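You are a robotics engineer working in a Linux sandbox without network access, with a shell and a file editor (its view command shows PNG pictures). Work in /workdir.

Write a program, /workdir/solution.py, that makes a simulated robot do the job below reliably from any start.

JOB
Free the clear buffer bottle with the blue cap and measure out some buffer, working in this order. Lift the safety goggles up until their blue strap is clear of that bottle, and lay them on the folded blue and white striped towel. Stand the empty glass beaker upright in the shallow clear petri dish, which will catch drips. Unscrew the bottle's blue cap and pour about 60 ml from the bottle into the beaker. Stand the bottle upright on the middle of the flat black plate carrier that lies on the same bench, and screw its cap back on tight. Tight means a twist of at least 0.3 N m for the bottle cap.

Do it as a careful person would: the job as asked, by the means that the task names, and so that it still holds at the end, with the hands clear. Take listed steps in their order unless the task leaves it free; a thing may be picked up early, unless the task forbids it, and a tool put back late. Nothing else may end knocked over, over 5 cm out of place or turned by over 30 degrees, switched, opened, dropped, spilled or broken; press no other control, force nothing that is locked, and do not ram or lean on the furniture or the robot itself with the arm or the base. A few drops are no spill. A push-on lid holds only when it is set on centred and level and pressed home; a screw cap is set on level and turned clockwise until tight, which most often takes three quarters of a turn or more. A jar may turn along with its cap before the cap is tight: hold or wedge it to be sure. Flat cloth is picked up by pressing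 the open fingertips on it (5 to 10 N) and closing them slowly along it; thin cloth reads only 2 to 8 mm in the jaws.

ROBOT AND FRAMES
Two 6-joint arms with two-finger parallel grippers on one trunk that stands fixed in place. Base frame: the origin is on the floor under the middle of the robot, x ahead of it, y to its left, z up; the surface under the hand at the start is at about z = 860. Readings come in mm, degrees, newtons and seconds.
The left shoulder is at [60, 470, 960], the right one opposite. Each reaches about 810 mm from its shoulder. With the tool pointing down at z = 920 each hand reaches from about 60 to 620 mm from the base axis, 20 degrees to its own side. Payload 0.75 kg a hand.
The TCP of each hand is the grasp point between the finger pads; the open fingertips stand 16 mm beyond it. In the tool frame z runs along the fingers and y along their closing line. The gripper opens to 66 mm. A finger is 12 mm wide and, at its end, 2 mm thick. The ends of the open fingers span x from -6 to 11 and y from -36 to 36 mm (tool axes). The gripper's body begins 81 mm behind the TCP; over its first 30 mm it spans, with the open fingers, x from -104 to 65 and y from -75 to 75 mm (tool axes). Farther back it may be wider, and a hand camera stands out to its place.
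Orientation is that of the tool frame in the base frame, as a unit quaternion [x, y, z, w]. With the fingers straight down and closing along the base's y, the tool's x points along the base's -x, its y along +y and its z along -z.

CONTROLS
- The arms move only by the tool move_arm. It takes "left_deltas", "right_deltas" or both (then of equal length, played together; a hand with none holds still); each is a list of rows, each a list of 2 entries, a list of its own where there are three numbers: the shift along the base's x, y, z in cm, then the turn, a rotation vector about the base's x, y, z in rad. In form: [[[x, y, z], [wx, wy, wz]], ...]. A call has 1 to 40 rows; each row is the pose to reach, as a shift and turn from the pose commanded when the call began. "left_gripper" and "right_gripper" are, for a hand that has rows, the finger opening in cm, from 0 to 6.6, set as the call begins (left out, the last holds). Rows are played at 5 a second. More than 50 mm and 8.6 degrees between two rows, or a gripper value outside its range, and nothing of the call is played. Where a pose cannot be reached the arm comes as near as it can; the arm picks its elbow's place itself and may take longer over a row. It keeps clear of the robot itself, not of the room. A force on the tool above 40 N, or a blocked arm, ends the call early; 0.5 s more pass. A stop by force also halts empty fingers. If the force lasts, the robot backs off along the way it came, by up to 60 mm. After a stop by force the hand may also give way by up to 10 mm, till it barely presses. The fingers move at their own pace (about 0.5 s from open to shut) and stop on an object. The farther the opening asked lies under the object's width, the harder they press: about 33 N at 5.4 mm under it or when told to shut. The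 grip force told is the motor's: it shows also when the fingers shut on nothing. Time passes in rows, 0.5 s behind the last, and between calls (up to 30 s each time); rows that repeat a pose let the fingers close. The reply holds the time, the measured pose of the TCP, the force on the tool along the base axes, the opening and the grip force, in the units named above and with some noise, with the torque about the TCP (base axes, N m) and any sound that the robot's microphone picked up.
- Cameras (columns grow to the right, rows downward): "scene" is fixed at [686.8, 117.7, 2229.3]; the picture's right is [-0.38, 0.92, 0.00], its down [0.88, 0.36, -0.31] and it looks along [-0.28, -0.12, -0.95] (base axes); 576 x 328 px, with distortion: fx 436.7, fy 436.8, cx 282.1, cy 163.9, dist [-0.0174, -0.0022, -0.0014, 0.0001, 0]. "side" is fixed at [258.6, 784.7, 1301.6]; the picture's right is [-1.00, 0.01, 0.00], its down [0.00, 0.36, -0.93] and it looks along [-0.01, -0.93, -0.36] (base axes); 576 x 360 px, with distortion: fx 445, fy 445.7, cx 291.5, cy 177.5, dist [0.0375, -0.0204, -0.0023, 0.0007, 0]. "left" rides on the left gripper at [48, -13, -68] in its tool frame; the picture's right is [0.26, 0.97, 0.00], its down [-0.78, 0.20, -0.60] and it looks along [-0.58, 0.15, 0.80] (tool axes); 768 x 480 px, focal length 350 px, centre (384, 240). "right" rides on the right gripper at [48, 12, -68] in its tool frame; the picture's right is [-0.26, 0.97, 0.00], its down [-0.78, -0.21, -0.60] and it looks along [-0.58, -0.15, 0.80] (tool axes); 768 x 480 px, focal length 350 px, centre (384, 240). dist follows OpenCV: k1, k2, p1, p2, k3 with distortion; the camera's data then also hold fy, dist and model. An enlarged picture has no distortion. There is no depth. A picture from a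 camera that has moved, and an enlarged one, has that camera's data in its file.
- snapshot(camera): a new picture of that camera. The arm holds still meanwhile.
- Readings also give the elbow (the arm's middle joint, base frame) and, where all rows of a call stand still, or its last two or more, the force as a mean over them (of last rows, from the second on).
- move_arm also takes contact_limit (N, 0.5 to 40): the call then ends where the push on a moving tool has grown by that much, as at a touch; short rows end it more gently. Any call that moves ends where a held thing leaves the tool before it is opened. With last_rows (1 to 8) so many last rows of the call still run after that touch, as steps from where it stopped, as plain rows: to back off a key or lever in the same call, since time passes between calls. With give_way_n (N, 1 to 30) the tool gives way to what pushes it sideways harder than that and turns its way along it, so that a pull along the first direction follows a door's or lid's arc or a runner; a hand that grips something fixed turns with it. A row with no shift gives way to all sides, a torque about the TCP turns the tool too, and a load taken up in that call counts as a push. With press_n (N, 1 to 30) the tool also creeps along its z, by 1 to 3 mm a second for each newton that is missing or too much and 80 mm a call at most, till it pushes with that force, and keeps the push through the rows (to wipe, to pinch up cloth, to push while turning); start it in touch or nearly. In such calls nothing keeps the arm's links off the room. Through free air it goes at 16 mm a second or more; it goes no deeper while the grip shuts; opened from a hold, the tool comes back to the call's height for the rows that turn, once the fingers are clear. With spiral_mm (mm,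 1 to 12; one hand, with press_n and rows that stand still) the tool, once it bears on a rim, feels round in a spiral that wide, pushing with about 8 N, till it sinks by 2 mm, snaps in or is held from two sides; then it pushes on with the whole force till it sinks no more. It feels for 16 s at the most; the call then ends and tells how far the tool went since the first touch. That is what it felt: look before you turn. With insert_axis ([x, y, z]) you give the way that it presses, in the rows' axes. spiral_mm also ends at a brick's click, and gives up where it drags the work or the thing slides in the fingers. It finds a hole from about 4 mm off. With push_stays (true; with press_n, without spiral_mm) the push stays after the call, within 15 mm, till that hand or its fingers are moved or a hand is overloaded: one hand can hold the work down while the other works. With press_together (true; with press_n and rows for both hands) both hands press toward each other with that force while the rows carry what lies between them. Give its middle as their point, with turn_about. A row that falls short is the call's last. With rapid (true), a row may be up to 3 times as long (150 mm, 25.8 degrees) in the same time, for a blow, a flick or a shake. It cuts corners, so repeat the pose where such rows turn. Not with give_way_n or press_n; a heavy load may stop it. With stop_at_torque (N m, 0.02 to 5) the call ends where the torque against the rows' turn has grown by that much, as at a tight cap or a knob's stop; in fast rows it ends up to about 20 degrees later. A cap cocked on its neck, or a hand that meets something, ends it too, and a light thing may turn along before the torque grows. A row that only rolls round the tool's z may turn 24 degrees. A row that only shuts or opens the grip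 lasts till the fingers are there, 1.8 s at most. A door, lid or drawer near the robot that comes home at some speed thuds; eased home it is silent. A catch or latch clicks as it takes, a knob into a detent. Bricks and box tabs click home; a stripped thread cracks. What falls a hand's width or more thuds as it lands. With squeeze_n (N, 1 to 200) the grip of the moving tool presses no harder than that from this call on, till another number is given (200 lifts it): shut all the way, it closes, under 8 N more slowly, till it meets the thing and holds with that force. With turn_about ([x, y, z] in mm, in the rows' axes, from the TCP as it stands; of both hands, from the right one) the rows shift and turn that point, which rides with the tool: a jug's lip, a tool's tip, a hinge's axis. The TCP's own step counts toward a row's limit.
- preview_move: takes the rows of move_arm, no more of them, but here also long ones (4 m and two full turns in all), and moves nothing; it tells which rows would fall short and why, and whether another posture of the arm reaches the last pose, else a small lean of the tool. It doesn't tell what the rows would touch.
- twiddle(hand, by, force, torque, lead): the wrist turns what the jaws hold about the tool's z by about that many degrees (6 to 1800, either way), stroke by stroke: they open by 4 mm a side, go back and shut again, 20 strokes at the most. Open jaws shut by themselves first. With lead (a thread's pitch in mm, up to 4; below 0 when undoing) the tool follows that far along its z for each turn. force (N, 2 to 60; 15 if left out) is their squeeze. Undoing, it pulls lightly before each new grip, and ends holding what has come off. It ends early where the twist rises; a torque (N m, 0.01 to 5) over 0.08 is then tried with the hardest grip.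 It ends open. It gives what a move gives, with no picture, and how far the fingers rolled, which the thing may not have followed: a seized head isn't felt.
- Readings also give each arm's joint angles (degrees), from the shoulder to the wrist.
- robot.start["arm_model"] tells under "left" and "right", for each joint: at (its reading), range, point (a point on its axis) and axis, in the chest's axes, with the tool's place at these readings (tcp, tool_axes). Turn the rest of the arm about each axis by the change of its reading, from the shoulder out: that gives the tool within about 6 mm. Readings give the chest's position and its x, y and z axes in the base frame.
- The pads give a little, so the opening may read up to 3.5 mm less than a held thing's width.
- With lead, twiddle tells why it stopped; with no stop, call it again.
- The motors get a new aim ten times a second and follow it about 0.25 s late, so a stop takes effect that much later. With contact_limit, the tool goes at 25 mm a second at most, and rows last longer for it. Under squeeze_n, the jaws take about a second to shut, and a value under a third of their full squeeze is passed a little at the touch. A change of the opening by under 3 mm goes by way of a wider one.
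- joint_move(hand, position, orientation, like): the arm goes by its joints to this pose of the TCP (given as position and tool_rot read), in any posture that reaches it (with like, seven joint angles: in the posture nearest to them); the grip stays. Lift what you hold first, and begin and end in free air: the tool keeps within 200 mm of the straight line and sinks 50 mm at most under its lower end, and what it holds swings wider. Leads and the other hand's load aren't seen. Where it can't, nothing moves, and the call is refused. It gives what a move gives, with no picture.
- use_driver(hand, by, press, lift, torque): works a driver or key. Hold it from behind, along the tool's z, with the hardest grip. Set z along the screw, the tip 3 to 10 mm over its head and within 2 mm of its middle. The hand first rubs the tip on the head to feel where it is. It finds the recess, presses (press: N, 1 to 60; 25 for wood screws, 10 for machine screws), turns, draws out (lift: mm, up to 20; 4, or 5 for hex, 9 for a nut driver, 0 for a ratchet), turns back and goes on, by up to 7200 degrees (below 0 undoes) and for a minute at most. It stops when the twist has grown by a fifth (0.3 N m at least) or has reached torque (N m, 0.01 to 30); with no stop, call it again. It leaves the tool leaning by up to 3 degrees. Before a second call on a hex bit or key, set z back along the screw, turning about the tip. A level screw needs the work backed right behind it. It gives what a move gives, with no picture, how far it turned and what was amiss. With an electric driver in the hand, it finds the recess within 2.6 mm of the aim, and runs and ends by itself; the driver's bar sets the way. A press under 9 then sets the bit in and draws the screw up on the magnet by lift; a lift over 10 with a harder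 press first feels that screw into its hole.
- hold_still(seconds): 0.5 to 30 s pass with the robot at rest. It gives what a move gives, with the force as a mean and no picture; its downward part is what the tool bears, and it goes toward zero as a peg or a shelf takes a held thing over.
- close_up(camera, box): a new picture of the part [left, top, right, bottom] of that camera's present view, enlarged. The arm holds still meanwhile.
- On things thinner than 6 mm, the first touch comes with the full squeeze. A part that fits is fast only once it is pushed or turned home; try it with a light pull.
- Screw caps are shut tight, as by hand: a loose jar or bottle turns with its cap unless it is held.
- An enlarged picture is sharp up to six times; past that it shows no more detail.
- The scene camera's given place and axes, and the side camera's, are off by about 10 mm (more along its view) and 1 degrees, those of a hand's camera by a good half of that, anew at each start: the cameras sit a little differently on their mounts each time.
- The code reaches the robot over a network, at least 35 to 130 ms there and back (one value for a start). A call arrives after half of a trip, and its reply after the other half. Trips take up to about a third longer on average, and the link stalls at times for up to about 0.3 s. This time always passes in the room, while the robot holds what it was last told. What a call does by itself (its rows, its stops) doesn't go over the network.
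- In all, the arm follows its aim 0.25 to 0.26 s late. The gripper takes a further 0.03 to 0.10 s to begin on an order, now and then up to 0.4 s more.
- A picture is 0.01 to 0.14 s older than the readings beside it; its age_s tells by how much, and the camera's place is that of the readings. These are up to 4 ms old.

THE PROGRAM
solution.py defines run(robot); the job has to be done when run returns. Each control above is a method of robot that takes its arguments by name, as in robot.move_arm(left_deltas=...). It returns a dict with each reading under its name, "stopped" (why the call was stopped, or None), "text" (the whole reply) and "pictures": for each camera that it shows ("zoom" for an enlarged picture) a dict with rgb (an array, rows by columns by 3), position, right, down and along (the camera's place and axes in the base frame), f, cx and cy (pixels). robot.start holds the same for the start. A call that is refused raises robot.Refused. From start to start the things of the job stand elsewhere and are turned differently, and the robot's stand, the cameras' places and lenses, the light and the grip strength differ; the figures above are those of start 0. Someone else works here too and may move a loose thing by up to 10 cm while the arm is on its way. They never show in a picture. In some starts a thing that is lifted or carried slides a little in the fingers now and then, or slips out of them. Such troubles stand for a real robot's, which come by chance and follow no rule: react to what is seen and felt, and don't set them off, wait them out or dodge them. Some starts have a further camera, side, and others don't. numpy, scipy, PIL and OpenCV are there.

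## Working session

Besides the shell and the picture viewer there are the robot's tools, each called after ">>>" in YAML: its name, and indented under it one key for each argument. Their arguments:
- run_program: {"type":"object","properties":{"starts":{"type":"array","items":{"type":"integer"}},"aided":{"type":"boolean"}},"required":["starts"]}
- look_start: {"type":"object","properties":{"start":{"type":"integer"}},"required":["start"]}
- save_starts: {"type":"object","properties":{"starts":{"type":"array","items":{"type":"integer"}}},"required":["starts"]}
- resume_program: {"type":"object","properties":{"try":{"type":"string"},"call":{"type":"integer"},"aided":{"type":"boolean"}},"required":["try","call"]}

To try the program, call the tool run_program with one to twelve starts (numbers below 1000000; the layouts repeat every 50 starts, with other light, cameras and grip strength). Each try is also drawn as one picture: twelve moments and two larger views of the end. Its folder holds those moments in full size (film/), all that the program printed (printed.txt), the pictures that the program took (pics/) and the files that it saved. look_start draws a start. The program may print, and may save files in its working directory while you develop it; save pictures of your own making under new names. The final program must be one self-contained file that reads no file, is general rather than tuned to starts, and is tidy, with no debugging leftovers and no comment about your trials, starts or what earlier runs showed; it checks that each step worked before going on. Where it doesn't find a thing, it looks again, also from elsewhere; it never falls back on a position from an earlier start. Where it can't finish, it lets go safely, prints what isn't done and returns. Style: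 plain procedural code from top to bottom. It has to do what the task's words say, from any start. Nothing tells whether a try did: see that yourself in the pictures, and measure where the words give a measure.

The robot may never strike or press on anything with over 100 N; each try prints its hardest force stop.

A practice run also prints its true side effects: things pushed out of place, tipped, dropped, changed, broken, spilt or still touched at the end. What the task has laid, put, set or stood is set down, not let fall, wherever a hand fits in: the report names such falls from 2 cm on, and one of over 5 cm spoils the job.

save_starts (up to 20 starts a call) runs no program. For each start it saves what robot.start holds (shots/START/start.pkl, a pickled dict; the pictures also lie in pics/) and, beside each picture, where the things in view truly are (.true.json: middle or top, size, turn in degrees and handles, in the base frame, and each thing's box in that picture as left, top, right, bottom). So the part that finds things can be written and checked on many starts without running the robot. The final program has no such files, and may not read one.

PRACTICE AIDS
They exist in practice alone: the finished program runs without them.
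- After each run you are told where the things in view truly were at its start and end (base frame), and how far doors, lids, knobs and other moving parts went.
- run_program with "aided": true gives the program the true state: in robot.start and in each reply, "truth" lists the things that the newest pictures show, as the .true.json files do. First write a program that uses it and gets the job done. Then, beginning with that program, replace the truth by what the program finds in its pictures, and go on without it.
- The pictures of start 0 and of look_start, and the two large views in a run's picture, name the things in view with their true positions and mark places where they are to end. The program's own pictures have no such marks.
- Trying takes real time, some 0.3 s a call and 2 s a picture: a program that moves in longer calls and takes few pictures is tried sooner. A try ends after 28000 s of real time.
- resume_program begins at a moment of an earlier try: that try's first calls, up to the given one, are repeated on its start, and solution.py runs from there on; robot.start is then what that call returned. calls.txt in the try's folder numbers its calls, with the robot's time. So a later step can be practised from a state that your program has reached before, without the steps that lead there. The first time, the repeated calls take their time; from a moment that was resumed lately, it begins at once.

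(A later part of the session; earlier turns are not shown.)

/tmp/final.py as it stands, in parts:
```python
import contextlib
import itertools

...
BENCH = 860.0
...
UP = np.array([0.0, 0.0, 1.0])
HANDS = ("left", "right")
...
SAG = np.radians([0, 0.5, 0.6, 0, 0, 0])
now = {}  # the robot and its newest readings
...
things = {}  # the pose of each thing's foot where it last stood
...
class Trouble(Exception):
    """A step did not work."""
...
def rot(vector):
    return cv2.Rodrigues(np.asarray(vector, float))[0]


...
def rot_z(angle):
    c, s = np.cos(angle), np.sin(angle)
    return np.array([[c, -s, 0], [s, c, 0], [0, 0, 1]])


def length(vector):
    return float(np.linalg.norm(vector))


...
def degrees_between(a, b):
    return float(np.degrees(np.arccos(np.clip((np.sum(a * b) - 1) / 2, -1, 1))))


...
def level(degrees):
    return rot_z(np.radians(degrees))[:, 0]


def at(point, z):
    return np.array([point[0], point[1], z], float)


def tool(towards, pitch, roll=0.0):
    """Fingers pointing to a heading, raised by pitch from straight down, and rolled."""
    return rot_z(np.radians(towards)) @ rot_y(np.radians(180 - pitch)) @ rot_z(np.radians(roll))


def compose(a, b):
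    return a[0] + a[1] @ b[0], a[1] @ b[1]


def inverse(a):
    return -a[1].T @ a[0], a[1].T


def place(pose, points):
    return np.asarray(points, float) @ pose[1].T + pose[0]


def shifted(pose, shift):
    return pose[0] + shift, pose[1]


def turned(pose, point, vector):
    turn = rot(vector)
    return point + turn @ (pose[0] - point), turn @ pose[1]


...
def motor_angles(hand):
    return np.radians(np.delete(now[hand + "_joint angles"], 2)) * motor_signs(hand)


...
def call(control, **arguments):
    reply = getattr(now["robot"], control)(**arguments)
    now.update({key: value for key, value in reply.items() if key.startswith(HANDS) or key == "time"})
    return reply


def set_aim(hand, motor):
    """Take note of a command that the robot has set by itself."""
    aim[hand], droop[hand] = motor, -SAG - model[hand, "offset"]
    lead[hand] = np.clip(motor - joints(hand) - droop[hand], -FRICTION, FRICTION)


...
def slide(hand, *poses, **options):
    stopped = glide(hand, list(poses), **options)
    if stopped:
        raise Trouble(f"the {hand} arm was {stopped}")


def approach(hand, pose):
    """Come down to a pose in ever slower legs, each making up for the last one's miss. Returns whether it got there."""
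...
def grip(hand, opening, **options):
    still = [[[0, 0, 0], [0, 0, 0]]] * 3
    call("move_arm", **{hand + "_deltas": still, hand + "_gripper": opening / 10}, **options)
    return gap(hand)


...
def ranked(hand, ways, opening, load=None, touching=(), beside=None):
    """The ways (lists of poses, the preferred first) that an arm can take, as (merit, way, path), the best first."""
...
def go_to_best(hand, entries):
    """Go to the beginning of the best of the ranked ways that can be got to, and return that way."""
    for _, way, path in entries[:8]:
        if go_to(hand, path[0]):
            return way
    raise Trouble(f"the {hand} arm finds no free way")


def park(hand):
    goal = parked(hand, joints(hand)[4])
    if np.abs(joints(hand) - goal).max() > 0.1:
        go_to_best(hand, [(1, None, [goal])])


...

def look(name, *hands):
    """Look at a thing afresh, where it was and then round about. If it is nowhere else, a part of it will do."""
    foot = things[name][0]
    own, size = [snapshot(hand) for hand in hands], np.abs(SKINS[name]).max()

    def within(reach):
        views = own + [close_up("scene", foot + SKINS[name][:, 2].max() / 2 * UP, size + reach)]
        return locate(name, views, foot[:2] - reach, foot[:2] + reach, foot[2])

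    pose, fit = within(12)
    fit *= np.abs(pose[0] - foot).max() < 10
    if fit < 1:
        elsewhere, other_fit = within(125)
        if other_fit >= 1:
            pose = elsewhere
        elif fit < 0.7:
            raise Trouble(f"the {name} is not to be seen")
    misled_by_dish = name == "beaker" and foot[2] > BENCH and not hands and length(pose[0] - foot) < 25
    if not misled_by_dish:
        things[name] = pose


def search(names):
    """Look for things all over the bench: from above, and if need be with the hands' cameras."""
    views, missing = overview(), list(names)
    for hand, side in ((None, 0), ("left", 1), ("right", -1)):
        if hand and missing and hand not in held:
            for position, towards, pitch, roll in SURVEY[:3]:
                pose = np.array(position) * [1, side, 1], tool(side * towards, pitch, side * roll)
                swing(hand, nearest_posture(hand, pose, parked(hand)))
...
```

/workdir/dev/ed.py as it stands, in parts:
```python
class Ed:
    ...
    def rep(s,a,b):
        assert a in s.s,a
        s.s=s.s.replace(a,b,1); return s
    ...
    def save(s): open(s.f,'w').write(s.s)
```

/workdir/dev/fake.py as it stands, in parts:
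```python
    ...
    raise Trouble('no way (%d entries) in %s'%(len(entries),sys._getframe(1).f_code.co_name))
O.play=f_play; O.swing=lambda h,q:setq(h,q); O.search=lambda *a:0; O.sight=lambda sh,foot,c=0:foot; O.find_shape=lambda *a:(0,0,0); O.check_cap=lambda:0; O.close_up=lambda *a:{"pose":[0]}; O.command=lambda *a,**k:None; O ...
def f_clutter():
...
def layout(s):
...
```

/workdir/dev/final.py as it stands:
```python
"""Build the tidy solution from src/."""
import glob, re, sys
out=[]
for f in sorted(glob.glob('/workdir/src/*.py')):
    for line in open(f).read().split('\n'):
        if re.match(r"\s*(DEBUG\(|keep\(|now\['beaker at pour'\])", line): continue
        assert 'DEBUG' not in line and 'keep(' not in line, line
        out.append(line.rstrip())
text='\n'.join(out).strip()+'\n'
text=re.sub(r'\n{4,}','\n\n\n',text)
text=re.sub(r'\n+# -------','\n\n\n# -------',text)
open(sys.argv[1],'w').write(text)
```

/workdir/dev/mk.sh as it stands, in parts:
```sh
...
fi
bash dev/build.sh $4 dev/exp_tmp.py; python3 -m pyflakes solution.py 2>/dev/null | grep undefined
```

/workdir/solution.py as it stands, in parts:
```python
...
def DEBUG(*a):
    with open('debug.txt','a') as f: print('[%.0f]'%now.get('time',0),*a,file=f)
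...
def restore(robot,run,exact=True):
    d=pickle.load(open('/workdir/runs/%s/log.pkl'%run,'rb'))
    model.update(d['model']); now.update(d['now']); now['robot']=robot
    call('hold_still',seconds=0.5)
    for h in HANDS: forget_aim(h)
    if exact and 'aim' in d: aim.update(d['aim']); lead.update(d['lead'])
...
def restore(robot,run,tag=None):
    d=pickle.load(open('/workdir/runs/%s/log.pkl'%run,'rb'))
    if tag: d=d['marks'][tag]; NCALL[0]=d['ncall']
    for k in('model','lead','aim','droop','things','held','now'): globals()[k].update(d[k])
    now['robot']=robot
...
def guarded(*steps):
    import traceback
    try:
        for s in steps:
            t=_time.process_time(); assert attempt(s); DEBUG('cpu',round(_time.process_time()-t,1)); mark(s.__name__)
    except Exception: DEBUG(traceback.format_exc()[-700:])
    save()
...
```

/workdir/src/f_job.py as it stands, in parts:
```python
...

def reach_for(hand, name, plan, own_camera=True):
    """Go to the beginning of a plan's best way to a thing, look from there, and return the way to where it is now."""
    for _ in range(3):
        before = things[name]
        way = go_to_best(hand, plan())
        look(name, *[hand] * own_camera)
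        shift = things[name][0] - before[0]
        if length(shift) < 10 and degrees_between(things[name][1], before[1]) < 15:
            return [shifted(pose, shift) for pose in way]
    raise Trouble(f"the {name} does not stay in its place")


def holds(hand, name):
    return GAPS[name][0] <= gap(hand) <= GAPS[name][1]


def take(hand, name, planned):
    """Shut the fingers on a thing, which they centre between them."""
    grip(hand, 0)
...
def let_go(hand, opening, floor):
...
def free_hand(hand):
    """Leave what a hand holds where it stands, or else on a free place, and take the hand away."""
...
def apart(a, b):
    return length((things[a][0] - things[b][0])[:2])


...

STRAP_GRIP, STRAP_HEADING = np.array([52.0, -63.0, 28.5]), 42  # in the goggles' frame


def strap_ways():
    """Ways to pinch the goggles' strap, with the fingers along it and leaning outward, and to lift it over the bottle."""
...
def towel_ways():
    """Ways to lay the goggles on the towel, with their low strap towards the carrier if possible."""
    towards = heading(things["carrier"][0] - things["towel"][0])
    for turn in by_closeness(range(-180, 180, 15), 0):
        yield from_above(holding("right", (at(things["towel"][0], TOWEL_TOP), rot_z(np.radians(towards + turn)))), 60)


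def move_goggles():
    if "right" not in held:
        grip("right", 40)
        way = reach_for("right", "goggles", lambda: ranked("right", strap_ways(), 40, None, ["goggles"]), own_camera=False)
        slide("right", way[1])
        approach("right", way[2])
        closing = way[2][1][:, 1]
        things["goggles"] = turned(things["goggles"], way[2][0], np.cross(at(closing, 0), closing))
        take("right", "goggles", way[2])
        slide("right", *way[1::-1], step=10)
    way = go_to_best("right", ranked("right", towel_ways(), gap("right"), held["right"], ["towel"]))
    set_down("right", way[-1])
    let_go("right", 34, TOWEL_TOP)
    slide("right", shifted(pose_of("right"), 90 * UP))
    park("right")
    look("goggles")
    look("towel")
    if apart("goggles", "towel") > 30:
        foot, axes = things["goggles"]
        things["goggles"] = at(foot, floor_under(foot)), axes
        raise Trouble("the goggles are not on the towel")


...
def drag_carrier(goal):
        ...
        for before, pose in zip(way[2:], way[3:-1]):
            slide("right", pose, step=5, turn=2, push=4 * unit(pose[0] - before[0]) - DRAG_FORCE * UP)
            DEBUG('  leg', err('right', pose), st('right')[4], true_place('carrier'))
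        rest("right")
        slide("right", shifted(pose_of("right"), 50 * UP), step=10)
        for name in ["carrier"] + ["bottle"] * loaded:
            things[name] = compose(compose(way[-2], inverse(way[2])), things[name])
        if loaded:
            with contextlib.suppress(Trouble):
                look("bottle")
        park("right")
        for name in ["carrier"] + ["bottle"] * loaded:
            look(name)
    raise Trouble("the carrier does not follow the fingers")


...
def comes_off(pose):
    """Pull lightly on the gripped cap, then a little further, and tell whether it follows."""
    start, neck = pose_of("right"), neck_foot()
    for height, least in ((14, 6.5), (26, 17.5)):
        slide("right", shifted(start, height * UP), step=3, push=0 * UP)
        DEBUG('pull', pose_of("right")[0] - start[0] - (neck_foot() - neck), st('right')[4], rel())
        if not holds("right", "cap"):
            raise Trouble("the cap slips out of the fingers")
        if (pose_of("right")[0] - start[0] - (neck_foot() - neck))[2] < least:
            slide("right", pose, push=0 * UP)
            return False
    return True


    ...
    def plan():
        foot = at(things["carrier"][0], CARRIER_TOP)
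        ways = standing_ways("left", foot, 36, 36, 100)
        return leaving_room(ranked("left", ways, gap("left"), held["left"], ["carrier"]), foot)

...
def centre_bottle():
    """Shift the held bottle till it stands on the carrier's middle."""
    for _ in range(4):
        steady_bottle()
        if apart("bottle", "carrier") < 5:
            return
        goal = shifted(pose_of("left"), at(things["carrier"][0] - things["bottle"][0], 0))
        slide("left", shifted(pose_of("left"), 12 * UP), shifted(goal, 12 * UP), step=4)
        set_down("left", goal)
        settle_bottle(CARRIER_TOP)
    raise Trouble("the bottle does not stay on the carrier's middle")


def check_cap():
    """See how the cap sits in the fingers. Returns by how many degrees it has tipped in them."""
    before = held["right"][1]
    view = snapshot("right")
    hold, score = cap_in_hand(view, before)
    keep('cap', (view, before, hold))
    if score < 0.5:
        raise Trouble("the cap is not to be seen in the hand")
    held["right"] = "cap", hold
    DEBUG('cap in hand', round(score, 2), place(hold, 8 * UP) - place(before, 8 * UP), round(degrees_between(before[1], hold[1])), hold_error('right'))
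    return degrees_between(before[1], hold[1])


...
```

```bash
cd /workdir && cat > dev/g2.py <<'E'
from dev.fake import *
P={'A':([52.,-63,28.5],42),'B':([22.,-77,38],6)}
def ways(pt,leanv,top=175):
    for side, turn, pitch, raised in itertools.product((1, -1), (0, 180), (24, 30), (0, 10, 20)):
        point, along = np.array(P[pt][0]) * [1, side, 1], side * P[pt][1]
        lean = rot(np.radians(leanv * side) * level(along))
        poses = [(point + height * UP, lean @ tool(along + turn, pitch + more)) for height, more in ((top + raised, raised), (60, 0), (0, 0))]
        yield [compose(things["goggles"], pose) for pose in poses]
for s in eval(sys.argv[1]):
    layout(s); g0=things['goggles']; b=things['bottle'][0]
    out=[]
    for bx,by,yaw in [(28,-7,2),(30,-28,0),(5,-30,0),(20,-15,20),(20,-15,-20)]:
        R=rot_z(np.radians(yaw)); things['goggles']=b-R@[bx,by,0],R
        r=ranked('left',ways('A',15),40,None,['goggles'])
        out.append('%.2f%s'%(r[0][0],'R' if place(inverse(things['goggles']),r[0][1][2][0])[1]<0 else 'L') if r else '-----')
    print(s,' '.join(out))
E
timeout 500 python3 -m dev.g2 "range(0,40,2)" > /tmp/a.txt & timeout 500 python3 -m dev.g2 "range(1,40,2)" > /tmp/b.txt; wait; paste /tmp/a.txt /tmp/b.txt
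```

```text
0 0.08L ----- 0.06L ----- 0.69L	1 0.26L 0.23L 0.71L ----- 0.72L
2 0.44L 0.57L 0.80L 0.40L 0.72L	3 0.44L 0.80L 0.80L 0.72L 0.72L
4 0.44L 0.63L 0.58L 0.60L 0.64L	5 0.44L 0.80L 0.80L 0.72L 0.72L
6 0.44L 0.08L 0.08L 0.08L 0.72L	7 0.44L 0.52L 0.08L 0.72L 0.60L
8 0.44L 0.52L 0.52L 0.72L 0.72L	9 0.44L 0.08L 0.08L 0.48L 0.63L
10 0.44L 0.80L 0.78L 0.72L 0.69L	11 0.44L 0.52L 0.52L 0.52L 0.72L
12 0.44L 0.08L 0.06L 0.52L 0.51L	13 0.44L 0.52L 0.52L 0.52L 0.70L
14 0.44L 0.80L 0.80L 0.72L 0.70L	15 ----- ----- 0.78L ----- 0.69L
16 0.44L 0.80L 0.80L 0.72L 0.72L	17 0.44L 0.80L 0.80L 0.72L 0.70L
18 0.44L 0.52L 0.52L 0.72L 0.72L	19 0.44L 0.08L 0.11L 0.27L 0.72L
20 0.44L 0.08L 0.27L 0.08L 0.70L	21 0.44L 0.80L 0.78L 0.72L 0.69L
22 0.43L 0.68L 0.52L 0.69L -----	23 0.44L 0.80L 0.80L 0.72L 0.72L
24 0.44L 0.80L 0.80L 0.72L 0.72L	25 0.44L 0.80L 0.80L 0.72L 0.72L
26 0.43L 0.68L 0.64L 0.69L -----	27 0.44L 0.80L 0.80L 0.72L 0.72L
28 0.43L 0.49L 0.43L 0.69L -----	29 0.44L 0.52L 0.31L 0.72L 0.72L
30 0.44L 0.80L 0.78L 0.72L 0.69L	31 0.44L 0.10L 0.08L 0.52L 0.52L
32 0.44L 0.80L 0.80L 0.58L 0.72L	33 0.34L 0.07L 0.06L 0.17L 0.56L
34 0.44L 0.11L 0.08L 0.53L 0.52L	35 0.11L 0.07L 0.08L ----- -----
36 0.44L 0.80L 0.80L 0.72L 0.72L	37 0.44L 0.28L 0.39L 0.52L 0.69L
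38 0.44L 0.80L 0.80L 0.47L 0.72L	39 0.44L 0.80L 0.80L 0.72L 0.70L
```

```bash
cd /workdir && python3 - <<'E'
import sys; sys.path.insert(0,'dev')
from ed import Ed
e=Ed('src/f_job.py')
s=open('src/f_job.py').read()
a=s.index('def reach_for'); b=s.index('def holds(')
e.rep(s[a:b],'''def reach_for(hand, name, plan, own_camera=True):
    """Go to the beginning of a plan's best way to a thing, look from there, and return the way to where it is now."""
    for _ in range(3):
        before = things[name]
        way = go_to_best(hand, plan())
        if not glimpse(name, *[hand] * own_camera):
            park(hand)
            look(name)
            return go_to_best(hand, plan())
        shift = things[name][0] - before[0]
        if length(shift) < 10 and degrees_between(things[name][1], before[1]) < 15:
            if not own_camera:  # the arm hides a part of it, so the earlier view was the better one
                things[name] = before
            return [shifted(pose, things[name][0] - before[0]) for pose in way]
    raise Trouble(f"the {name} does not stay in its place")


''')
e.rep('''        shift = things[name][0] - before[0]
        if length(shift) < 10 and''','''        if length(things[name][0] - before[0]) < 10 and''')
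e.rep('''            with contextlib.suppress(Trouble):
                look("bottle")
''','''            glimpse("bottle")
''')
e.rep('''        with contextlib.suppress(Trouble):
            look(name)
''','''        glimpse(name)
''')
e.rep('''STRAP_GRIP, STRAP_HEADING = np.array([52.0, -63.0, 28.5]), 42  # in the goggles' frame
''','''STRAP_GRIP, STRAP_HEADING = np.array([52.0, -63.0, 28.5]), 42  # in the goggles' frame
STRAP_GAP = 32
''')
a=s.index('def move_goggles'); b=s.index('    way = go_to_best("right", ranked("right", towel_ways()')
e.rep(s[a:b],'''def strap_plan(hand):
    return ranked(hand, strap_ways(), STRAP_GAP, None, ["goggles"])


def take_goggles(hand):
    """Pinch the strap, which leans the goggles with the fingers. Returns the way by which the hand has come."""
    grip(hand, STRAP_GAP)
    way = reach_for(hand, "goggles", lambda: strap_plan(hand), own_camera=False)
    slide(hand, way[1])
    approach(hand, way[2])
    closing = way[2][1][:, 1]
    things["goggles"] = turned(things["goggles"], way[2][0], np.cross(at(closing, 0), closing))
    take(hand, "goggles", way[2])
    return way


def centre_goggles():
    """Draw the goggles round the bottle's middle with the left hand, so that the right fingers fit inside the strap."""
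    shift = at(things["bottle"][0] - place(things["goggles"], [10, 0, 0]), 0)
    way = [shifted(pose, shift) for pose in take_goggles("left")]
    slide("left", way[2], step=4, push=0 * UP)
    let_go("left", STRAP_GAP, BENCH)
    slide("left", *way[1::-1], step=10)
    park("left")
    look("bottle")
    look("goggles")


def move_goggles():
    if "left" in held:
        free_hand("left")
    if "right" not in held:
        if apart("goggles", "bottle") < 60 and not strap_plan("right"):
            centre_goggles()
        slide("right", *take_goggles("right")[1::-1], step=10)
''')
e.rep('''    check_cap()
    for _ in range(3):
        angles = over_neck''','''    for _ in range(4):
        angles = over_neck''')
e.save()
e=Ed('src/e_see.py')
s=open('src/e_see.py').read()
e.rep('''def look(name, *hands):
    """Look at a thing afresh, where it was and then round about. If it is nowhere else, a part of it will do."""
''','''def glimpse(name, *hands):
    """Look for a thing where it was, where a part of it will do, and round about. Returns whether it is seen."""
''')
e.rep('''            raise Trouble(f"the {name} is not to be seen")
''','''            return False
''')
e.rep('''        things[name] = pose


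def search(''','''        things[name] = pose
    return True


def look(name, *hands):
    if not glimpse(name, *hands):
        raise Trouble(f"the cameras do not show the {name}")


def search(''')
e.save()
e=Ed('src/a_arm.py'); e.rep('import contextlib\n',''); e.save()
e=Ed('dev/fake.py'); e.rep('O.look=lambda *a,**k:None;','O.look=lambda *a,**k:None; O.glimpse=lambda *a,**k:True;'); e.save()
E
grep -n contextlib src/*.py; cat > dev/undef.py <<'E'
import ast,builtins,sys,symtable
t=open(sys.argv[1]).read(); top=symtable.symtable(t,'x','exec'); G={s.get_name() for s in top.get_symbols() if s.is_assigned() or s.is_imported() or s.is_namespace()}|set(dir(builtins))
def walk(tb):
    for s in tb.get_symbols():
        if s.is_global() and s.is_referenced() and s.get_name() not in G: print('undefined',s.get_name(),tb.get_name())
    for c in tb.get_children(): walk(c)
walk(top)
E
python3 dev/final.py /tmp/final.py; python3 dev/undef.py /tmp/final.py; sed -i 's/python3 -m pyflakes solution.py 2>\/dev\/null | grep undefined//' dev/mk.sh
cat > dev/exp_tmp.py <<'E'
def again():
    call('hold_still',seconds=0.5)
    for h in HANDS: set_aim(h,motor_angles(h)-SAG)
    look('goggles'); look('bottle'); DEBUG('plans',[[round(e[0],2) for e in strap_plan(h)[:1]] for h in HANDS])
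    centre_goggles()
def run(robot):
    restore(robot,'047_start135','prepare'); guarded(again,move_goggles,move_beaker)
E
bash dev/build.sh dev/exp_tmp.py
```

```text
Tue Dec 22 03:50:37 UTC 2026
```

>>> resume_program:
  try: "047_start135"
  call: 73
  aided: true

```text
start 135: the program ran to its end; ended at 238 s after 66 calls; force stops 0; side effects: none; picture: runs/048_start135/film.png
truly, at the start (base frame, mm): safety goggles middle [465.0, -50.0, 897.0], turned -90.0 degrees; blotting towel top [404.0, -312.0, 876.0], turned -140.0 degrees; lab beaker middle [388.0, 94.0, 907.0], turned -5.0 degrees; petri dish top [511.0, 107.0, 864.0], turned 31.0 degrees; buffer bottle middle [475.0, -50.0, 934.0], turned -90.0 degrees; bench carrier top [653.0, -260.0, 884.0], turned -129.0 degrees; bottle cap middle [475.0, -50.0, 1003.0], turned -90.0 degrees; blotting towel middle [404.0, -312.0, 868.0], turned -140.0 degrees
truly, at the end (base frame, mm): safety goggles middle [404.0, -308.0, 914.0], turned -83.0 degrees; blotting towel top [404.0, -312.0, 876.0], turned -140.0 degrees; lab beaker middle [509.0, 104.0, 911.0], turned -12.0 degrees; petri dish top [511.0, 107.0, 864.0], turned 31.0 degrees; buffer bottle middle [486.0, -44.0, 934.0], turned -103.0 degrees; bench carrier top [653.0, -260.0, 884.0], turned -129.0 degrees
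truly, parts that move: bench plate reader open key slides from 0 (shut) to 3 (open) mm: -0 at the start, -0 to -0 on the way, -0 at the end; bench plate reader read key slides from 0 (shut) to 3 (open) mm: -0 at the start, -0 to -0 on the way, -0 at the end; bench plate reader tray slides from 0 (shut) to 190 (open) mm: 0 at the start, 0 to 0 on the way, 0 at the end; barcode scan key slides from 0 (shut) to 3 (open) mm: -0 at the start, -0 to -0 on the way, -0 at the end; incubator door turns from 0 (shut) to 115 (open) degrees: 0 at the start, 0 to 0 on the way, 0 at the end
```

```bash
cd /workdir && ls && wc -l src/*.py && cat runs/048_start135/debug.txt | head -80
```

```text
__pycache__
dev
old
pics
runs
shots
solution.py
src
start0
  185 src/a_arm.py
  129 src/b_move.py
  169 src/b_plan.py
  108 src/c_cam.py
  175 src/d_cal.py
  286 src/e_see.py
  880 src/f_job.py
 1932 total
[117] locate goggles 0.84 [474.61 -50.35 860.  ] 351.0 ['scene'] true ([479.0, -52.0, 897.0], -95.0, 1)
[117] locate goggles 0.82 [474.03 -52.69 860.  ] 356.0 ['scene'] true ([479.0, -52.0, 897.0], -95.0, 1)
[117] locate bottle 0.94 [475.63 -44.48 860.  ] 0.0 ['scene'] true ([481.0, -44.0, 934.0], -104.0, 0)
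[117] plans [[np.float64(0.18)], [np.float64(0.84)]]
[128] locate goggles 0.89 [474.2  -51.76 860.  ] 354.0 ['scene'] true ([479.0, -52.0, 897.0], -95.0, 1)
[137] take goggles 4.8 [-2.9 -1.1 -1.9 -0.2  0.  -0.5] true-model [ 4.2 -2.   5.5] tilt true 17 model 14.3
[153] locate bottle 0.94 [481.21 -43.9  860.  ] 0.0 ['scene'] true ([486.0, -44.0, 934.0], -103.0, 0)
[153] locate goggles 0.88 [467.2  -45.11 860.  ] 356.0 ['scene'] true ([472.0, -46.0, 897.0], -93.0, 1)
[153] cpu 2.7
[153] MARK again call 76
[162] locate goggles 0.57 [467.68 -43.87 860.  ] 355.0 ['scene'] true ([472.0, -46.0, 897.0], -93.0, 1)
[170] take goggles 4.3 [-1.7  0.6 -2.3 -0.  -0.   0.1] true-model [5.5 0.1 3.8] tilt true 17 model 14.3
[184] SLID goggles [ 5. -1.  0.] tilt off 10 z 966.0 gap 4.2
[188] SLID goggles [-4. -2. -4.] tilt off 10 z 924.0 gap 4.2
[188] over [ 1.  -0.1  4.2 -0.2 -0.1 -0.1] true-model [2.3 0.3 7.1] tilt true 10 model 0.2
[190] down [-0.7 -1.1 -1.7 -0.2  0.7 -0.3] true-model [3.7 1.  9.1] tilt true 11 model 0.7
[200] locate goggles 0.81 [ 400.78 -308.52  876.  ] 6.0 ['scene'] true ([404.0, -308.0, 914.0], -83.0, 1)
[200] locate towel 0.71 [ 403.67 -312.27  860.  ] -50.82633972167969 ['scene'] true None
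[200] cpu 1.5
[200] MARK move_goggles call 98
[208] locate beaker 0.68 [384.02  93.66 860.  ] 0.0 ['left', 'scene'] true ([388.0, 95.0, 907.0], -5.0, 0)
[215] take beaker 4.0 [-0.2  0.7 -0.6 -0.1  0.1 -0.2] true-model [ 5.8 -2.9  0.5] tilt true 0 model 0.0
[219] locate dish 0.76 [505.26 107.98 860.  ] 0.0 ['left', 'scene'] true ([511.0, 107.0, 867.0], 31.0, 0)
[225] over [-0.3 -0.1  3.1  0.1 -0.2 -0.2] true-model [ 4.8 -3.9  0.3] tilt true 1 model 0.2
[227] down [-0.7 -0.   0.1 -0.1  0.3 -0.1] true-model [ 5.7 -3.9  0.5] tilt true 0 model 0.3
[231] locate beaker 0.73 [505.38 104.94 864.  ] 0.0 ['left', 'scene'] true ([509.0, 104.0, 911.0], -12.0, 0)
[238] locate dish 0.78 [505.36 104.83 860.  ] 0.0 ['scene'] true None
[238] placed 0.10962816670816156 [('lab beaker', [509.0, 104.0, 911.0], -12.0, 0, [864.0, 959.0])]
[238] cpu 0.8
[238] MARK move_beaker call 123
```

```bash
cd /workdir && cat dev/dryall.sh dev/mk.sh dev/final.py && (timeout 900 bash dev/dryall.sh > /tmp/dryall.txt 2>&1 &) ; cat src/f_job.py | head -420
```

```text
cd /workdir; ALL=${ALL:-move_goggles,move_beaker,make_room,open_bottle,pour_buffer,stand_bottle,close_bottle,leave_bottle,return_carrier}
(timeout 570 python3 -m dev.fake $ALL "list(${1:-range(40)})[::2]" > /tmp/a.txt 2>&1 &  timeout 570 python3 -m dev.fake $ALL "list(${1:-range(40)})[1::2]" > /tmp/b.txt 2>&1; wait); cat /tmp/a.txt /tmp/b.txt | sort -n | sed 's/ e1.0//g; s/ | /|/g; s/|swing//g; s/:[lr] m0*/ /g; s/spot \[0 0\]//; s/ r[2-9][0-9]\/[0-9]//g; s/ e0/ e/g' | cut -c1-250
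# mk.sh steps [run tag] [extra file]
cd /workdir
if [ -n "$2" ]; then
echo "def run(robot):
    restore(robot,'$2','$3'); guarded($1)" > dev/exp_tmp.py; grep -h "MARK $3" runs/$2/debug.txt
else
echo "def run(robot):
    begin(robot); guarded($1)" > dev/exp_tmp.py
fi
bash dev/build.sh $4 dev/exp_tmp.py; 
"""Build the tidy solution from src/."""
import glob, re, sys
out=[]
for f in sorted(glob.glob('/workdir/src/*.py')):
    for line in open(f).read().split('\n'):
        if re.match(r"\s*(DEBUG\(|keep\(|now\['beaker at pour'\])", line): continue
        assert 'DEBUG' not in line and 'keep(' not in line, line
        out.append(line.rstrip())
text='\n'.join(out).strip()+'\n'
text=re.sub(r'\n{4,}','\n\n\n',text)
text=re.sub(r'\n+# -------','\n\n\n# -------',text)
open(sys.argv[1],'w').write(text)


# ---------------------------------------------------------------- handling

TOWEL_TOP, DISH_FLOOR, CARRIER_TOP = BENCH + 16, BENCH + 4, BENCH + 24
GAPS = {"goggles": (1.5, 12), "beaker": (0.9, 8), "bottle": (53, 63), "cap": (36, 46)}  # of fingers that hold a thing


def by_closeness(values, wanted):
    return sorted(values, key=lambda value: abs(value - wanted))


def headings(hand, point, widest, step, bias=0):
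    """Headings for a hand at a point: first straight out from its shoulder, then ever more across."""
    return [heading(point - SHOULDER[hand]) + turn for turn in by_closeness(range(-widest, widest + 1, step), bias)]


def facing_of(pose):
    return heading(pose[1][:, 1]) - 90


def from_above(pose, *heights, back=0):
    """A way down to a pose, which may begin some distance back."""
    way = [shifted(pose, height * UP) for height in heights] + [pose]
    return [shifted(way[0], -back * level(facing_of(pose)))] * (back > 0) + way


def reach_for(hand, name, plan, own_camera=True):
    """Go to the beginning of a plan's best way to a thing, look from there, and return the way to where it is now."""
    for _ in range(3):
        before = things[name]
        way = go_to_best(hand, plan())
        if not glimpse(name, *[hand] * own_camera):
            park(hand)
            look(name)
            return go_to_best(hand, plan())
        if length(things[name][0] - before[0]) < 10 and degrees_between(things[name][1], before[1]) < 15:
            if not own_camera:  # the arm hides a part of it, so the earlier view was the better one
                things[name] = before
            return [shifted(pose, things[name][0] - before[0]) for pose in way]
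    raise Trouble(f"the {name} does not stay in its place")


def holds(hand, name):
    return GAPS[name][0] <= gap(hand) <= GAPS[name][1]


def take(hand, name, planned):
    """Shut the fingers on a thing, which they centre between them."""
    grip(hand, 0)
    if not holds(hand, name):
        raise Trouble(f"the {hand} hand has no good hold of the {name}")
    seen_from_hand = inverse(pose_of(hand))
    aside = place(seen_from_hand, planned[0])[1]
    held[hand] = name, shifted(compose(seen_from_hand, things[name]), [0, -aside, 0])
    DEBUG('take', name, gap(hand), err(hand, planned), hold_error(hand))


def holding(hand, pose):
    """The tool pose that gives the held thing a pose."""
    return compose(pose, inverse(held[hand][1]))


def set_down(hand, pose):
    """Lower the held thing to just over its place, or till it touches, then press it lightly on."""
    if not approach(hand, shifted(pose, 3 * UP)):
        pose = at(pose[0], pose_of(hand)[0][2]), pose[1]
    DEBUG('over', err(hand, pose), hold_error(hand))
    slide(hand, pose, step=1.5, push=-3 * UP)
    DEBUG('down', err(hand, pose), hold_error(hand))


def let_go(hand, opening, floor):
    name = held[hand][0]
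    foot, axes = where(name)
    things[name] = at(foot, floor), rot_z(np.radians(heading(axes[:, 0])))
    del held[hand]
    rest(hand)
    grip(hand, opening)


def standing_ways(hand, foot, widest, height, back):
    """Ways to stand the held thing upright on a place, turned as suits the arm."""
    own = facing_of(holding(hand, (foot, np.eye(3))))
    return [from_above(holding(hand, (foot, rot_z(np.radians(towards - own)))), height, back=back)
            for towards in headings(hand, foot, widest, widest // 12)]


def sight(shape, foot, reach):
    """Where the scene camera sees the foot of a blue ring that should stand near a place, or None."""
    view = close_up("scene", foot + SHAPES[shape][0][0][0] * UP, 35 + reach)
    view["clear"][:] = 1
    score, middle, _ = find_shape(shape, [view], foot[:2] - reach, foot[:2] + reach, foot[2])
    keep('sight', (shape, view, foot)); DEBUG('sight', shape, round(score, 2), middle - foot, middle, true_place({'cap': 'cap'}.get(shape, 'bottle')))
    return middle if score > 0.4 and length(middle - foot) < 1.5 * reach else None


def rise(hand):
    """Raise a hand till it and its load are clear of everything."""
    for _ in range(6):
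        if clearance(hand, [joints(hand)], gap(hand), held.get(hand)) < 15:
            slide(hand, shifted(pose_of(hand), 30 * UP), step=8)


def withdraw(hand):
    grip(hand, min(gap(hand) + 16, 66))
    rise(hand)
    park(hand)


def floor_under(point):
    if off_carrier(point[None], things["carrier"][0]).min() < -10:
        return CARRIER_TOP
    near = {name: length((point - things[name][0])[:2]) for name in ("towel", "dish")}
    return TOWEL_TOP if near["towel"] < 70 else DISH_FLOOR if near["dish"] < 15 else BENCH


def stand_aside(hand):
    """Stand the held thing on the nearest free part of the bench's front."""
    here = where(held[hand][0])[0]
    rise(hand)
    for spot in sorted(grid((300, -400), (460, 420), 40, BENCH).reshape(-1, 3), key=lambda spot: length(spot - here)):
        entries = ranked(hand, standing_ways(hand, spot, 60, 40, 0)[::3], gap(hand), held[hand], ["bench"])
        if entries and entries[0][0] > 0.4:
            return set_down(hand, go_to_best(hand, entries)[-1])
    raise Trouble("there is no free place on the bench")


def free_hand(hand):
    """Leave what a hand holds where it stands, or else on a free place, and take the hand away."""
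    if hand in held:
        foot = where(held[hand][0])[0]
        if foot[2] > floor_under(foot) + 4:
            stand_aside(hand)
        let_go(hand, gap(hand), floor_under(where(held[hand][0])[0]))
    withdraw(hand)


def apart(a, b):
    return length((things[a][0] - things[b][0])[:2])


# ---------------------------------------------------------------- the goggles

STRAP_GRIP, STRAP_HEADING = np.array([52.0, -63.0, 28.5]), 42  # in the goggles' frame
STRAP_GAP = 32


def strap_ways():
    """Ways to pinch the goggles' strap, with the fingers along it and leaning outward, and to lift it over the bottle."""
    for side, turn, pitch, raised in itertools.product((1, -1), (0, 180), (24, 30), (0, 10, 20)):
        point, along = STRAP_GRIP * [1, side, 1], side * STRAP_HEADING
        lean = rot(np.radians(15 * side) * level(along))
        poses = [(point + height * UP, lean @ tool(along + turn, pitch + more))
                 for height, more in ((175 + raised, raised), (60, 0), (0, 0))]
        yield [compose(things["goggles"], pose) for pose in poses]


def towel_ways():
    """Ways to lay the goggles on the towel, with their low strap towards the carrier if possible."""
    towards = heading(things["carrier"][0] - things["towel"][0])
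    for turn in by_closeness(range(-180, 180, 15), 0):
        yield from_above(holding("right", (at(things["towel"][0], TOWEL_TOP), rot_z(np.radians(towards + turn)))), 60)


def strap_plan(hand):
    return ranked(hand, strap_ways(), STRAP_GAP, None, ["goggles"])


def take_goggles(hand):
    """Pinch the strap, which leans the goggles with the fingers. Returns the way by which the hand has come."""
    grip(hand, STRAP_GAP)
    way = reach_for(hand, "goggles", lambda: strap_plan(hand), own_camera=False)
    slide(hand, way[1])
    approach(hand, way[2])
    closing = way[2][1][:, 1]
    things["goggles"] = turned(things["goggles"], way[2][0], np.cross(at(closing, 0), closing))
    take(hand, "goggles", way[2])
    return way


def centre_goggles():
    """Draw the goggles round the bottle's middle with the left hand, so that the right fingers fit inside the strap."""
    shift = at(things["bottle"][0] - place(things["goggles"], [10, 0, 0]), 0)
    way = [shifted(pose, shift) for pose in take_goggles("left")]
    slide("left", way[2], step=4, push=0 * UP)
    let_go("left", STRAP_GAP, BENCH)
    slide("left", *way[1::-1], step=10)
    park("left")
    look("bottle")
    look("goggles")


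def move_goggles():
    if "left" in held:
        free_hand("left")
    if "right" not in held:
        if apart("goggles", "bottle") < 60 and not strap_plan("right"):
            centre_goggles()
        slide("right", *take_goggles("right")[1::-1], step=10)
    way = go_to_best("right", ranked("right", towel_ways(), gap("right"), held["right"], ["towel"]))
    set_down("right", way[-1])
    let_go("right", 34, TOWEL_TOP)
    slide("right", shifted(pose_of("right"), 90 * UP))
    park("right")
    look("goggles")
    look("towel")
    if apart("goggles", "towel") > 30:
        foot, axes = things["goggles"]
        things["goggles"] = at(foot, floor_under(foot)), axes
        raise Trouble("the goggles are not on the towel")


# ---------------------------------------------------------------- the beaker

def rim_ways():
    """Ways to pinch the beaker's wall, of the kind with which the dish is in best reach too."""
    def ways(foot, pitch, side):
        for towards in headings("left", foot, 120, 20):
            wall, axes = foot + 84 * UP + 33.5 * side * level(towards + 90), tool(towards, pitch)
            yield from_above((wall - axes @ [4.5, 0, 0], axes), 50, back=50)

    def merit(kind):
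        return min(max([0] + [entry[0] for entry in ranked("left", ways(foot, *kind), 26, None, ["beaker"])])
                   for foot in (things["beaker"][0], at(things["dish"][0], DISH_FLOOR)))

    return ways(things["beaker"][0], *max(itertools.product((0, 20), (1, -1)), key=merit))


def move_beaker():
    if "left" not in held:
        grip("left", 26)
        way = reach_for("left", "beaker", lambda: ranked("left", rim_ways(), 26, None, ["beaker"]))
        slide("left", way[1])
        approach("left", way[2])
        take("left", "beaker", way[2])
        slide("left", shifted(way[2], 40 * UP), step=8)
    way = reach_for("left", "dish", lambda: ranked(
        "left", standing_ways("left", at(things["dish"][0], DISH_FLOOR), 120, 36, 90), 8, held["left"], ["dish"]))
    slide("left", way[1], step=12)
    set_down("left", way[2])
    if (pose_of("left")[0] - way[2][0])[2] > 2.2:
        slide("left", way[1], step=8)
        free_hand("left")
        raise Trouble("the beaker does not sink into the dish")
    let_go("left", 26, DISH_FLOOR)
    slide("left", shifted(pose_of("left"), 65 * UP), step=10)
    look("beaker", "left")
    park("left")
    look("dish")
    DEBUG('placed', apart('beaker', 'dish'), tr(now['last'], 'lab beaker', 'petri dish'))
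    if apart("beaker", "dish") > 12:
        raise Trouble("the beaker is not in the dish")


# ---------------------------------------------------------------- the carrier

EASY_REACH = {"left": 736, "right": 645}
DRAG_FORCE = 19  # N, with which the fingertips press on the carrier


def from_shoulder(hand, point):
    return length((point - SHOULDER[hand])[:2])


def off_carrier(points, middles):
    """How far each of some points lies from the carrier at each of some places."""
    local = (points[:, None] - np.reshape(middles, (-1, 3))) @ things["carrier"][1]
    return np.maximum(np.abs(local[..., 0] - 4.5) - 83.5, np.abs(local[..., 1]) - 61)


def strain(points):
    """How far places lie beyond where both hands work together with ease."""
    def distance(a, b):
        return np.linalg.norm((a - b)[..., :2], axis=-1)

    beyond = [distance(points, SHOULDER[hand]) - EASY_REACH[hand] for hand in HANDS]
    left_hand = points + (SHOULDER["left"] - points) * 85 / distance(points, SHOULDER["left"])[..., None]
    by_beaker = [150 - distance(points, things["dish"][0]), 128 - distance(left_hand, things["dish"][0])]
    return np.maximum(np.max(beyond + by_beaker, 0), 0)


def lane_to(goal):
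    """The carrier's way to a goal, bowed as far as that keeps it off other things, and how crowded it is there."""
    start, options = things["carrier"][0], []
    for bow in (0, -0.08, 0.08, -0.16, 0.16, -0.25, 0.25):
        lane = np.linspace(start, goal, 7) + np.outer(np.sin(np.linspace(0, np.pi, 7)), bow * np.cross(UP, goal - start))
        nearest = np.sort(off_carrier(now["clutter"], lane[1:]), 0)[:3].mean(0)
        options.append((lane[1:], length(np.maximum(22 - nearest, 0)) + 10 * abs(bow)))
    return min(options, key=lambda option: option[1])


def working_places():
    """Where the bottle can stand to be opened, and where the carrier can be drawn for both hands to reach it."""
    bottle, carrier = things["bottle"][0], things["carrier"][0]
    points = clutter()
    now["clutter"] = np.vstack([points[off_carrier(points, carrier)[:, 0] > 12]] +
                               [place(things[name], SKINS[name]) for name in ("towel", "goggles", "dish")])
    spots = grid(bottle[:2] - 90, bottle[:2] + 91, 15, BENCH).reshape(-1, 3)
    spot_costs = (np.linalg.norm(spots - bottle, axis=1) + 4 * strain(spots)
                  + 20 * np.maximum(55 - cdist(spots, now["clutter"]).min(1), 0))
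    goals = grid(carrier[:2] - [240, 120], carrier[:2] + [24, 240], 12, BENCH).reshape(-1, 3)
    options = []
    for goal in goals[strain(goals) == 0] if strain(carrier) > 10 else [carrier]:
        lane, crowding = lane_to(goal)
        costs = spot_costs + 20 * np.maximum(53 - off_carrier(spots, lane).min(1), 0)
        options.append((costs.min() + length(goal - carrier) + 8 * crowding, spots[costs.argmin()], goal))
    return min(options, key=lambda option: option[0])[1:]


def carrier_turn():
    """By how many degrees the carrier has to turn to lie as it did at first."""
    first, present = (heading(pose[1][:, 0]) for pose in (now.get("carrier home", things["carrier"]), things["carrier"]))
    return (first - present + 90) % 180 - 90


def drag_ways(lane, opening, loaded):
    """Ways to press the open fingertips on the carrier and to draw it along a lane; beside the bottle if that is on it."""
    middle, axes = things["carrier"]
    turns = np.radians(np.linspace(0, carrier_turn(), len(lane) + 1)[1:])
    places = itertools.product(range(-54, 55, 9), range(-36, 37, 9)) if loaded else [(0, 0), (-24, 0), (24, 0)]
    for offset in sorted((axes @ [x, y, 0] for x, y in places), key=lambda offset: offset @ (middle - lane[-1])):
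        for towards, pitch in itertools.product(headings("right", lane.mean(0), 80, 10), (30, 40, 20)):
            tips = np.array([offset + side * (opening / 2 + 1) * level(towards + 90) for side in (-1, 1)])
            if (np.abs(tips @ axes)[:, :2] < [60, 40]).all() and not (loaded and np.linalg.norm(tips, axis=1).min() < 44):
                hand_axes = tool(towards, pitch)
                start = at(middle + offset, CARRIER_TOP) - hand_axes @ [8, 0, 16], hand_axes
                way = from_above(start, 50, back=70)
                if not loaded or ranked("right", [way], opening, None, ["carrier"]):
                    legs = [shifted(turned(start, middle, turn * UP), point - middle) for point, turn in zip(lane, turns)]
                    yield way + legs + [shifted(legs[-1], 50 * UP)]


def drag_plan(goal, opening, loaded):
    """The ranked ways to draw the carrier to a goal, and at half their merit those that go half as far."""
    lane, load = lane_to(goal)[0], ("bottle", None) if loaded else None
    entries = [(merit * legs / 6, way, path) for legs in (6, 3)
               for merit, way, path in ranked("right", drag_ways(lane[:legs], opening, loaded), opening, load, ["carrier"])]
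    return sorted(entries, key=lambda entry: -entry[0])


def drag_carrier(goal):
    """Draw the carrier to a goal; if there is room, with the fingers wide apart, which keeps it from turning."""
    loaded = bool(things["bottle"][0][2] > BENCH + 10)
    for _ in range(5):
        if length((things["carrier"][0] - goal)[:2]) < 14 and abs(carrier_turn()) < 15:
            return
        opening = 66 if any(merit > 0.15 for merit, _, _ in drag_plan(goal, 66, loaded)) else 30
        grip("right", opening)
        way = reach_for("right", "carrier", lambda: drag_plan(goal, opening, loaded), own_camera=False)
        now.setdefault("carrier home", things["carrier"])
        slide("right", *way[:2])
        approach("right", shifted(way[2], 3 * UP))
        for part in (0.3, 0.65, 1):
            slide("right", way[2], push=-part * DRAG_FORCE * UP)
        DEBUG('pressed', err('right', way[2]), st('right')[4], true_place('carrier'), round(facing_of(way[2])), round(np.degrees(np.arccos(-way[2][1][2, 2]))), way[2][0] - things['carrier'][0], len(way) - 4, opening, carrier_turn())
        for before, pose in zip(way[2:], way[3:-1]):
            slide("right", pose, step=5, turn=2, push=4 * unit(pose[0] - before[0]) - DRAG_FORCE * UP)
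            DEBUG('  leg', err('right', pose), st('right')[4], true_place('carrier'))
        rest("right")
        slide("right", shifted(pose_of("right"), 50 * UP), step=10)
        for name in ["carrier"] + ["bottle"] * loaded:
            things[name] = compose(compose(way[-2], inverse(way[2])), things[name])
        if loaded:
            glimpse("bottle")
        park("right")
        for name in ["carrier"] + ["bottle"] * loaded:
            look(name)
    raise Trouble("the carrier does not follow the fingers")


# ---------------------------------------------------------------- the bottle and its cap

THREAD, LEAD = 290, 4 / 360  # the cap's thread in degrees, and in mm a degree
TIGHT, WRIST_FRICTION = 0.45, 0.2  # N m: the twist for a tight cap, and about what a freely turning one reads
BODY_GRIP = 75  # how high the left hand holds the bottle


def cap_grip(foot, towards):
    """The right hand's pose on the level cap of a bottle: as it holds the cap, or else as it is to grip it."""
    axes = tool(0, now["cap pitch"])
    on_cap = inverse(held["right"][1]) if "right" in held else (8 * UP - axes @ [3.5, 0, 8], axes)
    return compose((foot + 135 * UP, rot_z(np.radians(towards - facing_of(on_cap)))), on_cap)


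def stroke_ways(foot, sense, spans=(60, 48, 36)):
    """Ways to come down on the cap and to carry it round, the longest first; a sense of 1 is anticlockwise."""
    for span, middle in itertools.product(spans, headings("right", foot, 48, 6, 12)):
        poses = [cap_grip(foot, middle + sense * turn) for turn in np.linspace(-span / 2, span / 2, 5)]
        yield from_above(poses[0], 30) + poses[1:-1] + from_above(poses[-1], 30)[::-1]


def leaving_room(entries, foot):
    """The left hand's ways to a place for the bottle, ranked anew by the room that they leave for work on the cap."""
    strokes = [(merit, np.vstack([arm_balls("right", q, 56)[FINGERS:] for q in path]))
               for merit, _, path in ranked("right", stroke_ways(foot, 1), 56, ("bottle", None), ["bottle"], parked("left"))]

    def room(path):
        own = arm_balls("left", path[-1], 60)
        return max([0] + [min(merit, ball_gap(own, balls) / 30) for merit, balls in strokes])

    return sorted([(merit * room(path), way, path) for merit, way, path in entries], key=lambda entry: -entry[0])


def body_grip(foot, towards):
    return foot + BODY_GRIP * UP + 15 * level(towards), tool(towards, 80)


def body_ways(foot):
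    """Ways to bring the left fingers round the bottle's neck and down its body."""
    return [from_above(body_grip(foot, towards), 65, back=70) for towards in headings("left", foot, 60, 6)]


def hold_bottle():
    if "left" not in held:
        grip("left", 66)
        way = reach_for("left", "bottle", lambda: leaving_room(
            ranked("left", body_ways(things["bottle"][0]), 66, None, ["bottle"]), things["bottle"][0]), own_camera=False)
        slide("left", way[1])
        approach("left", way[2])
```

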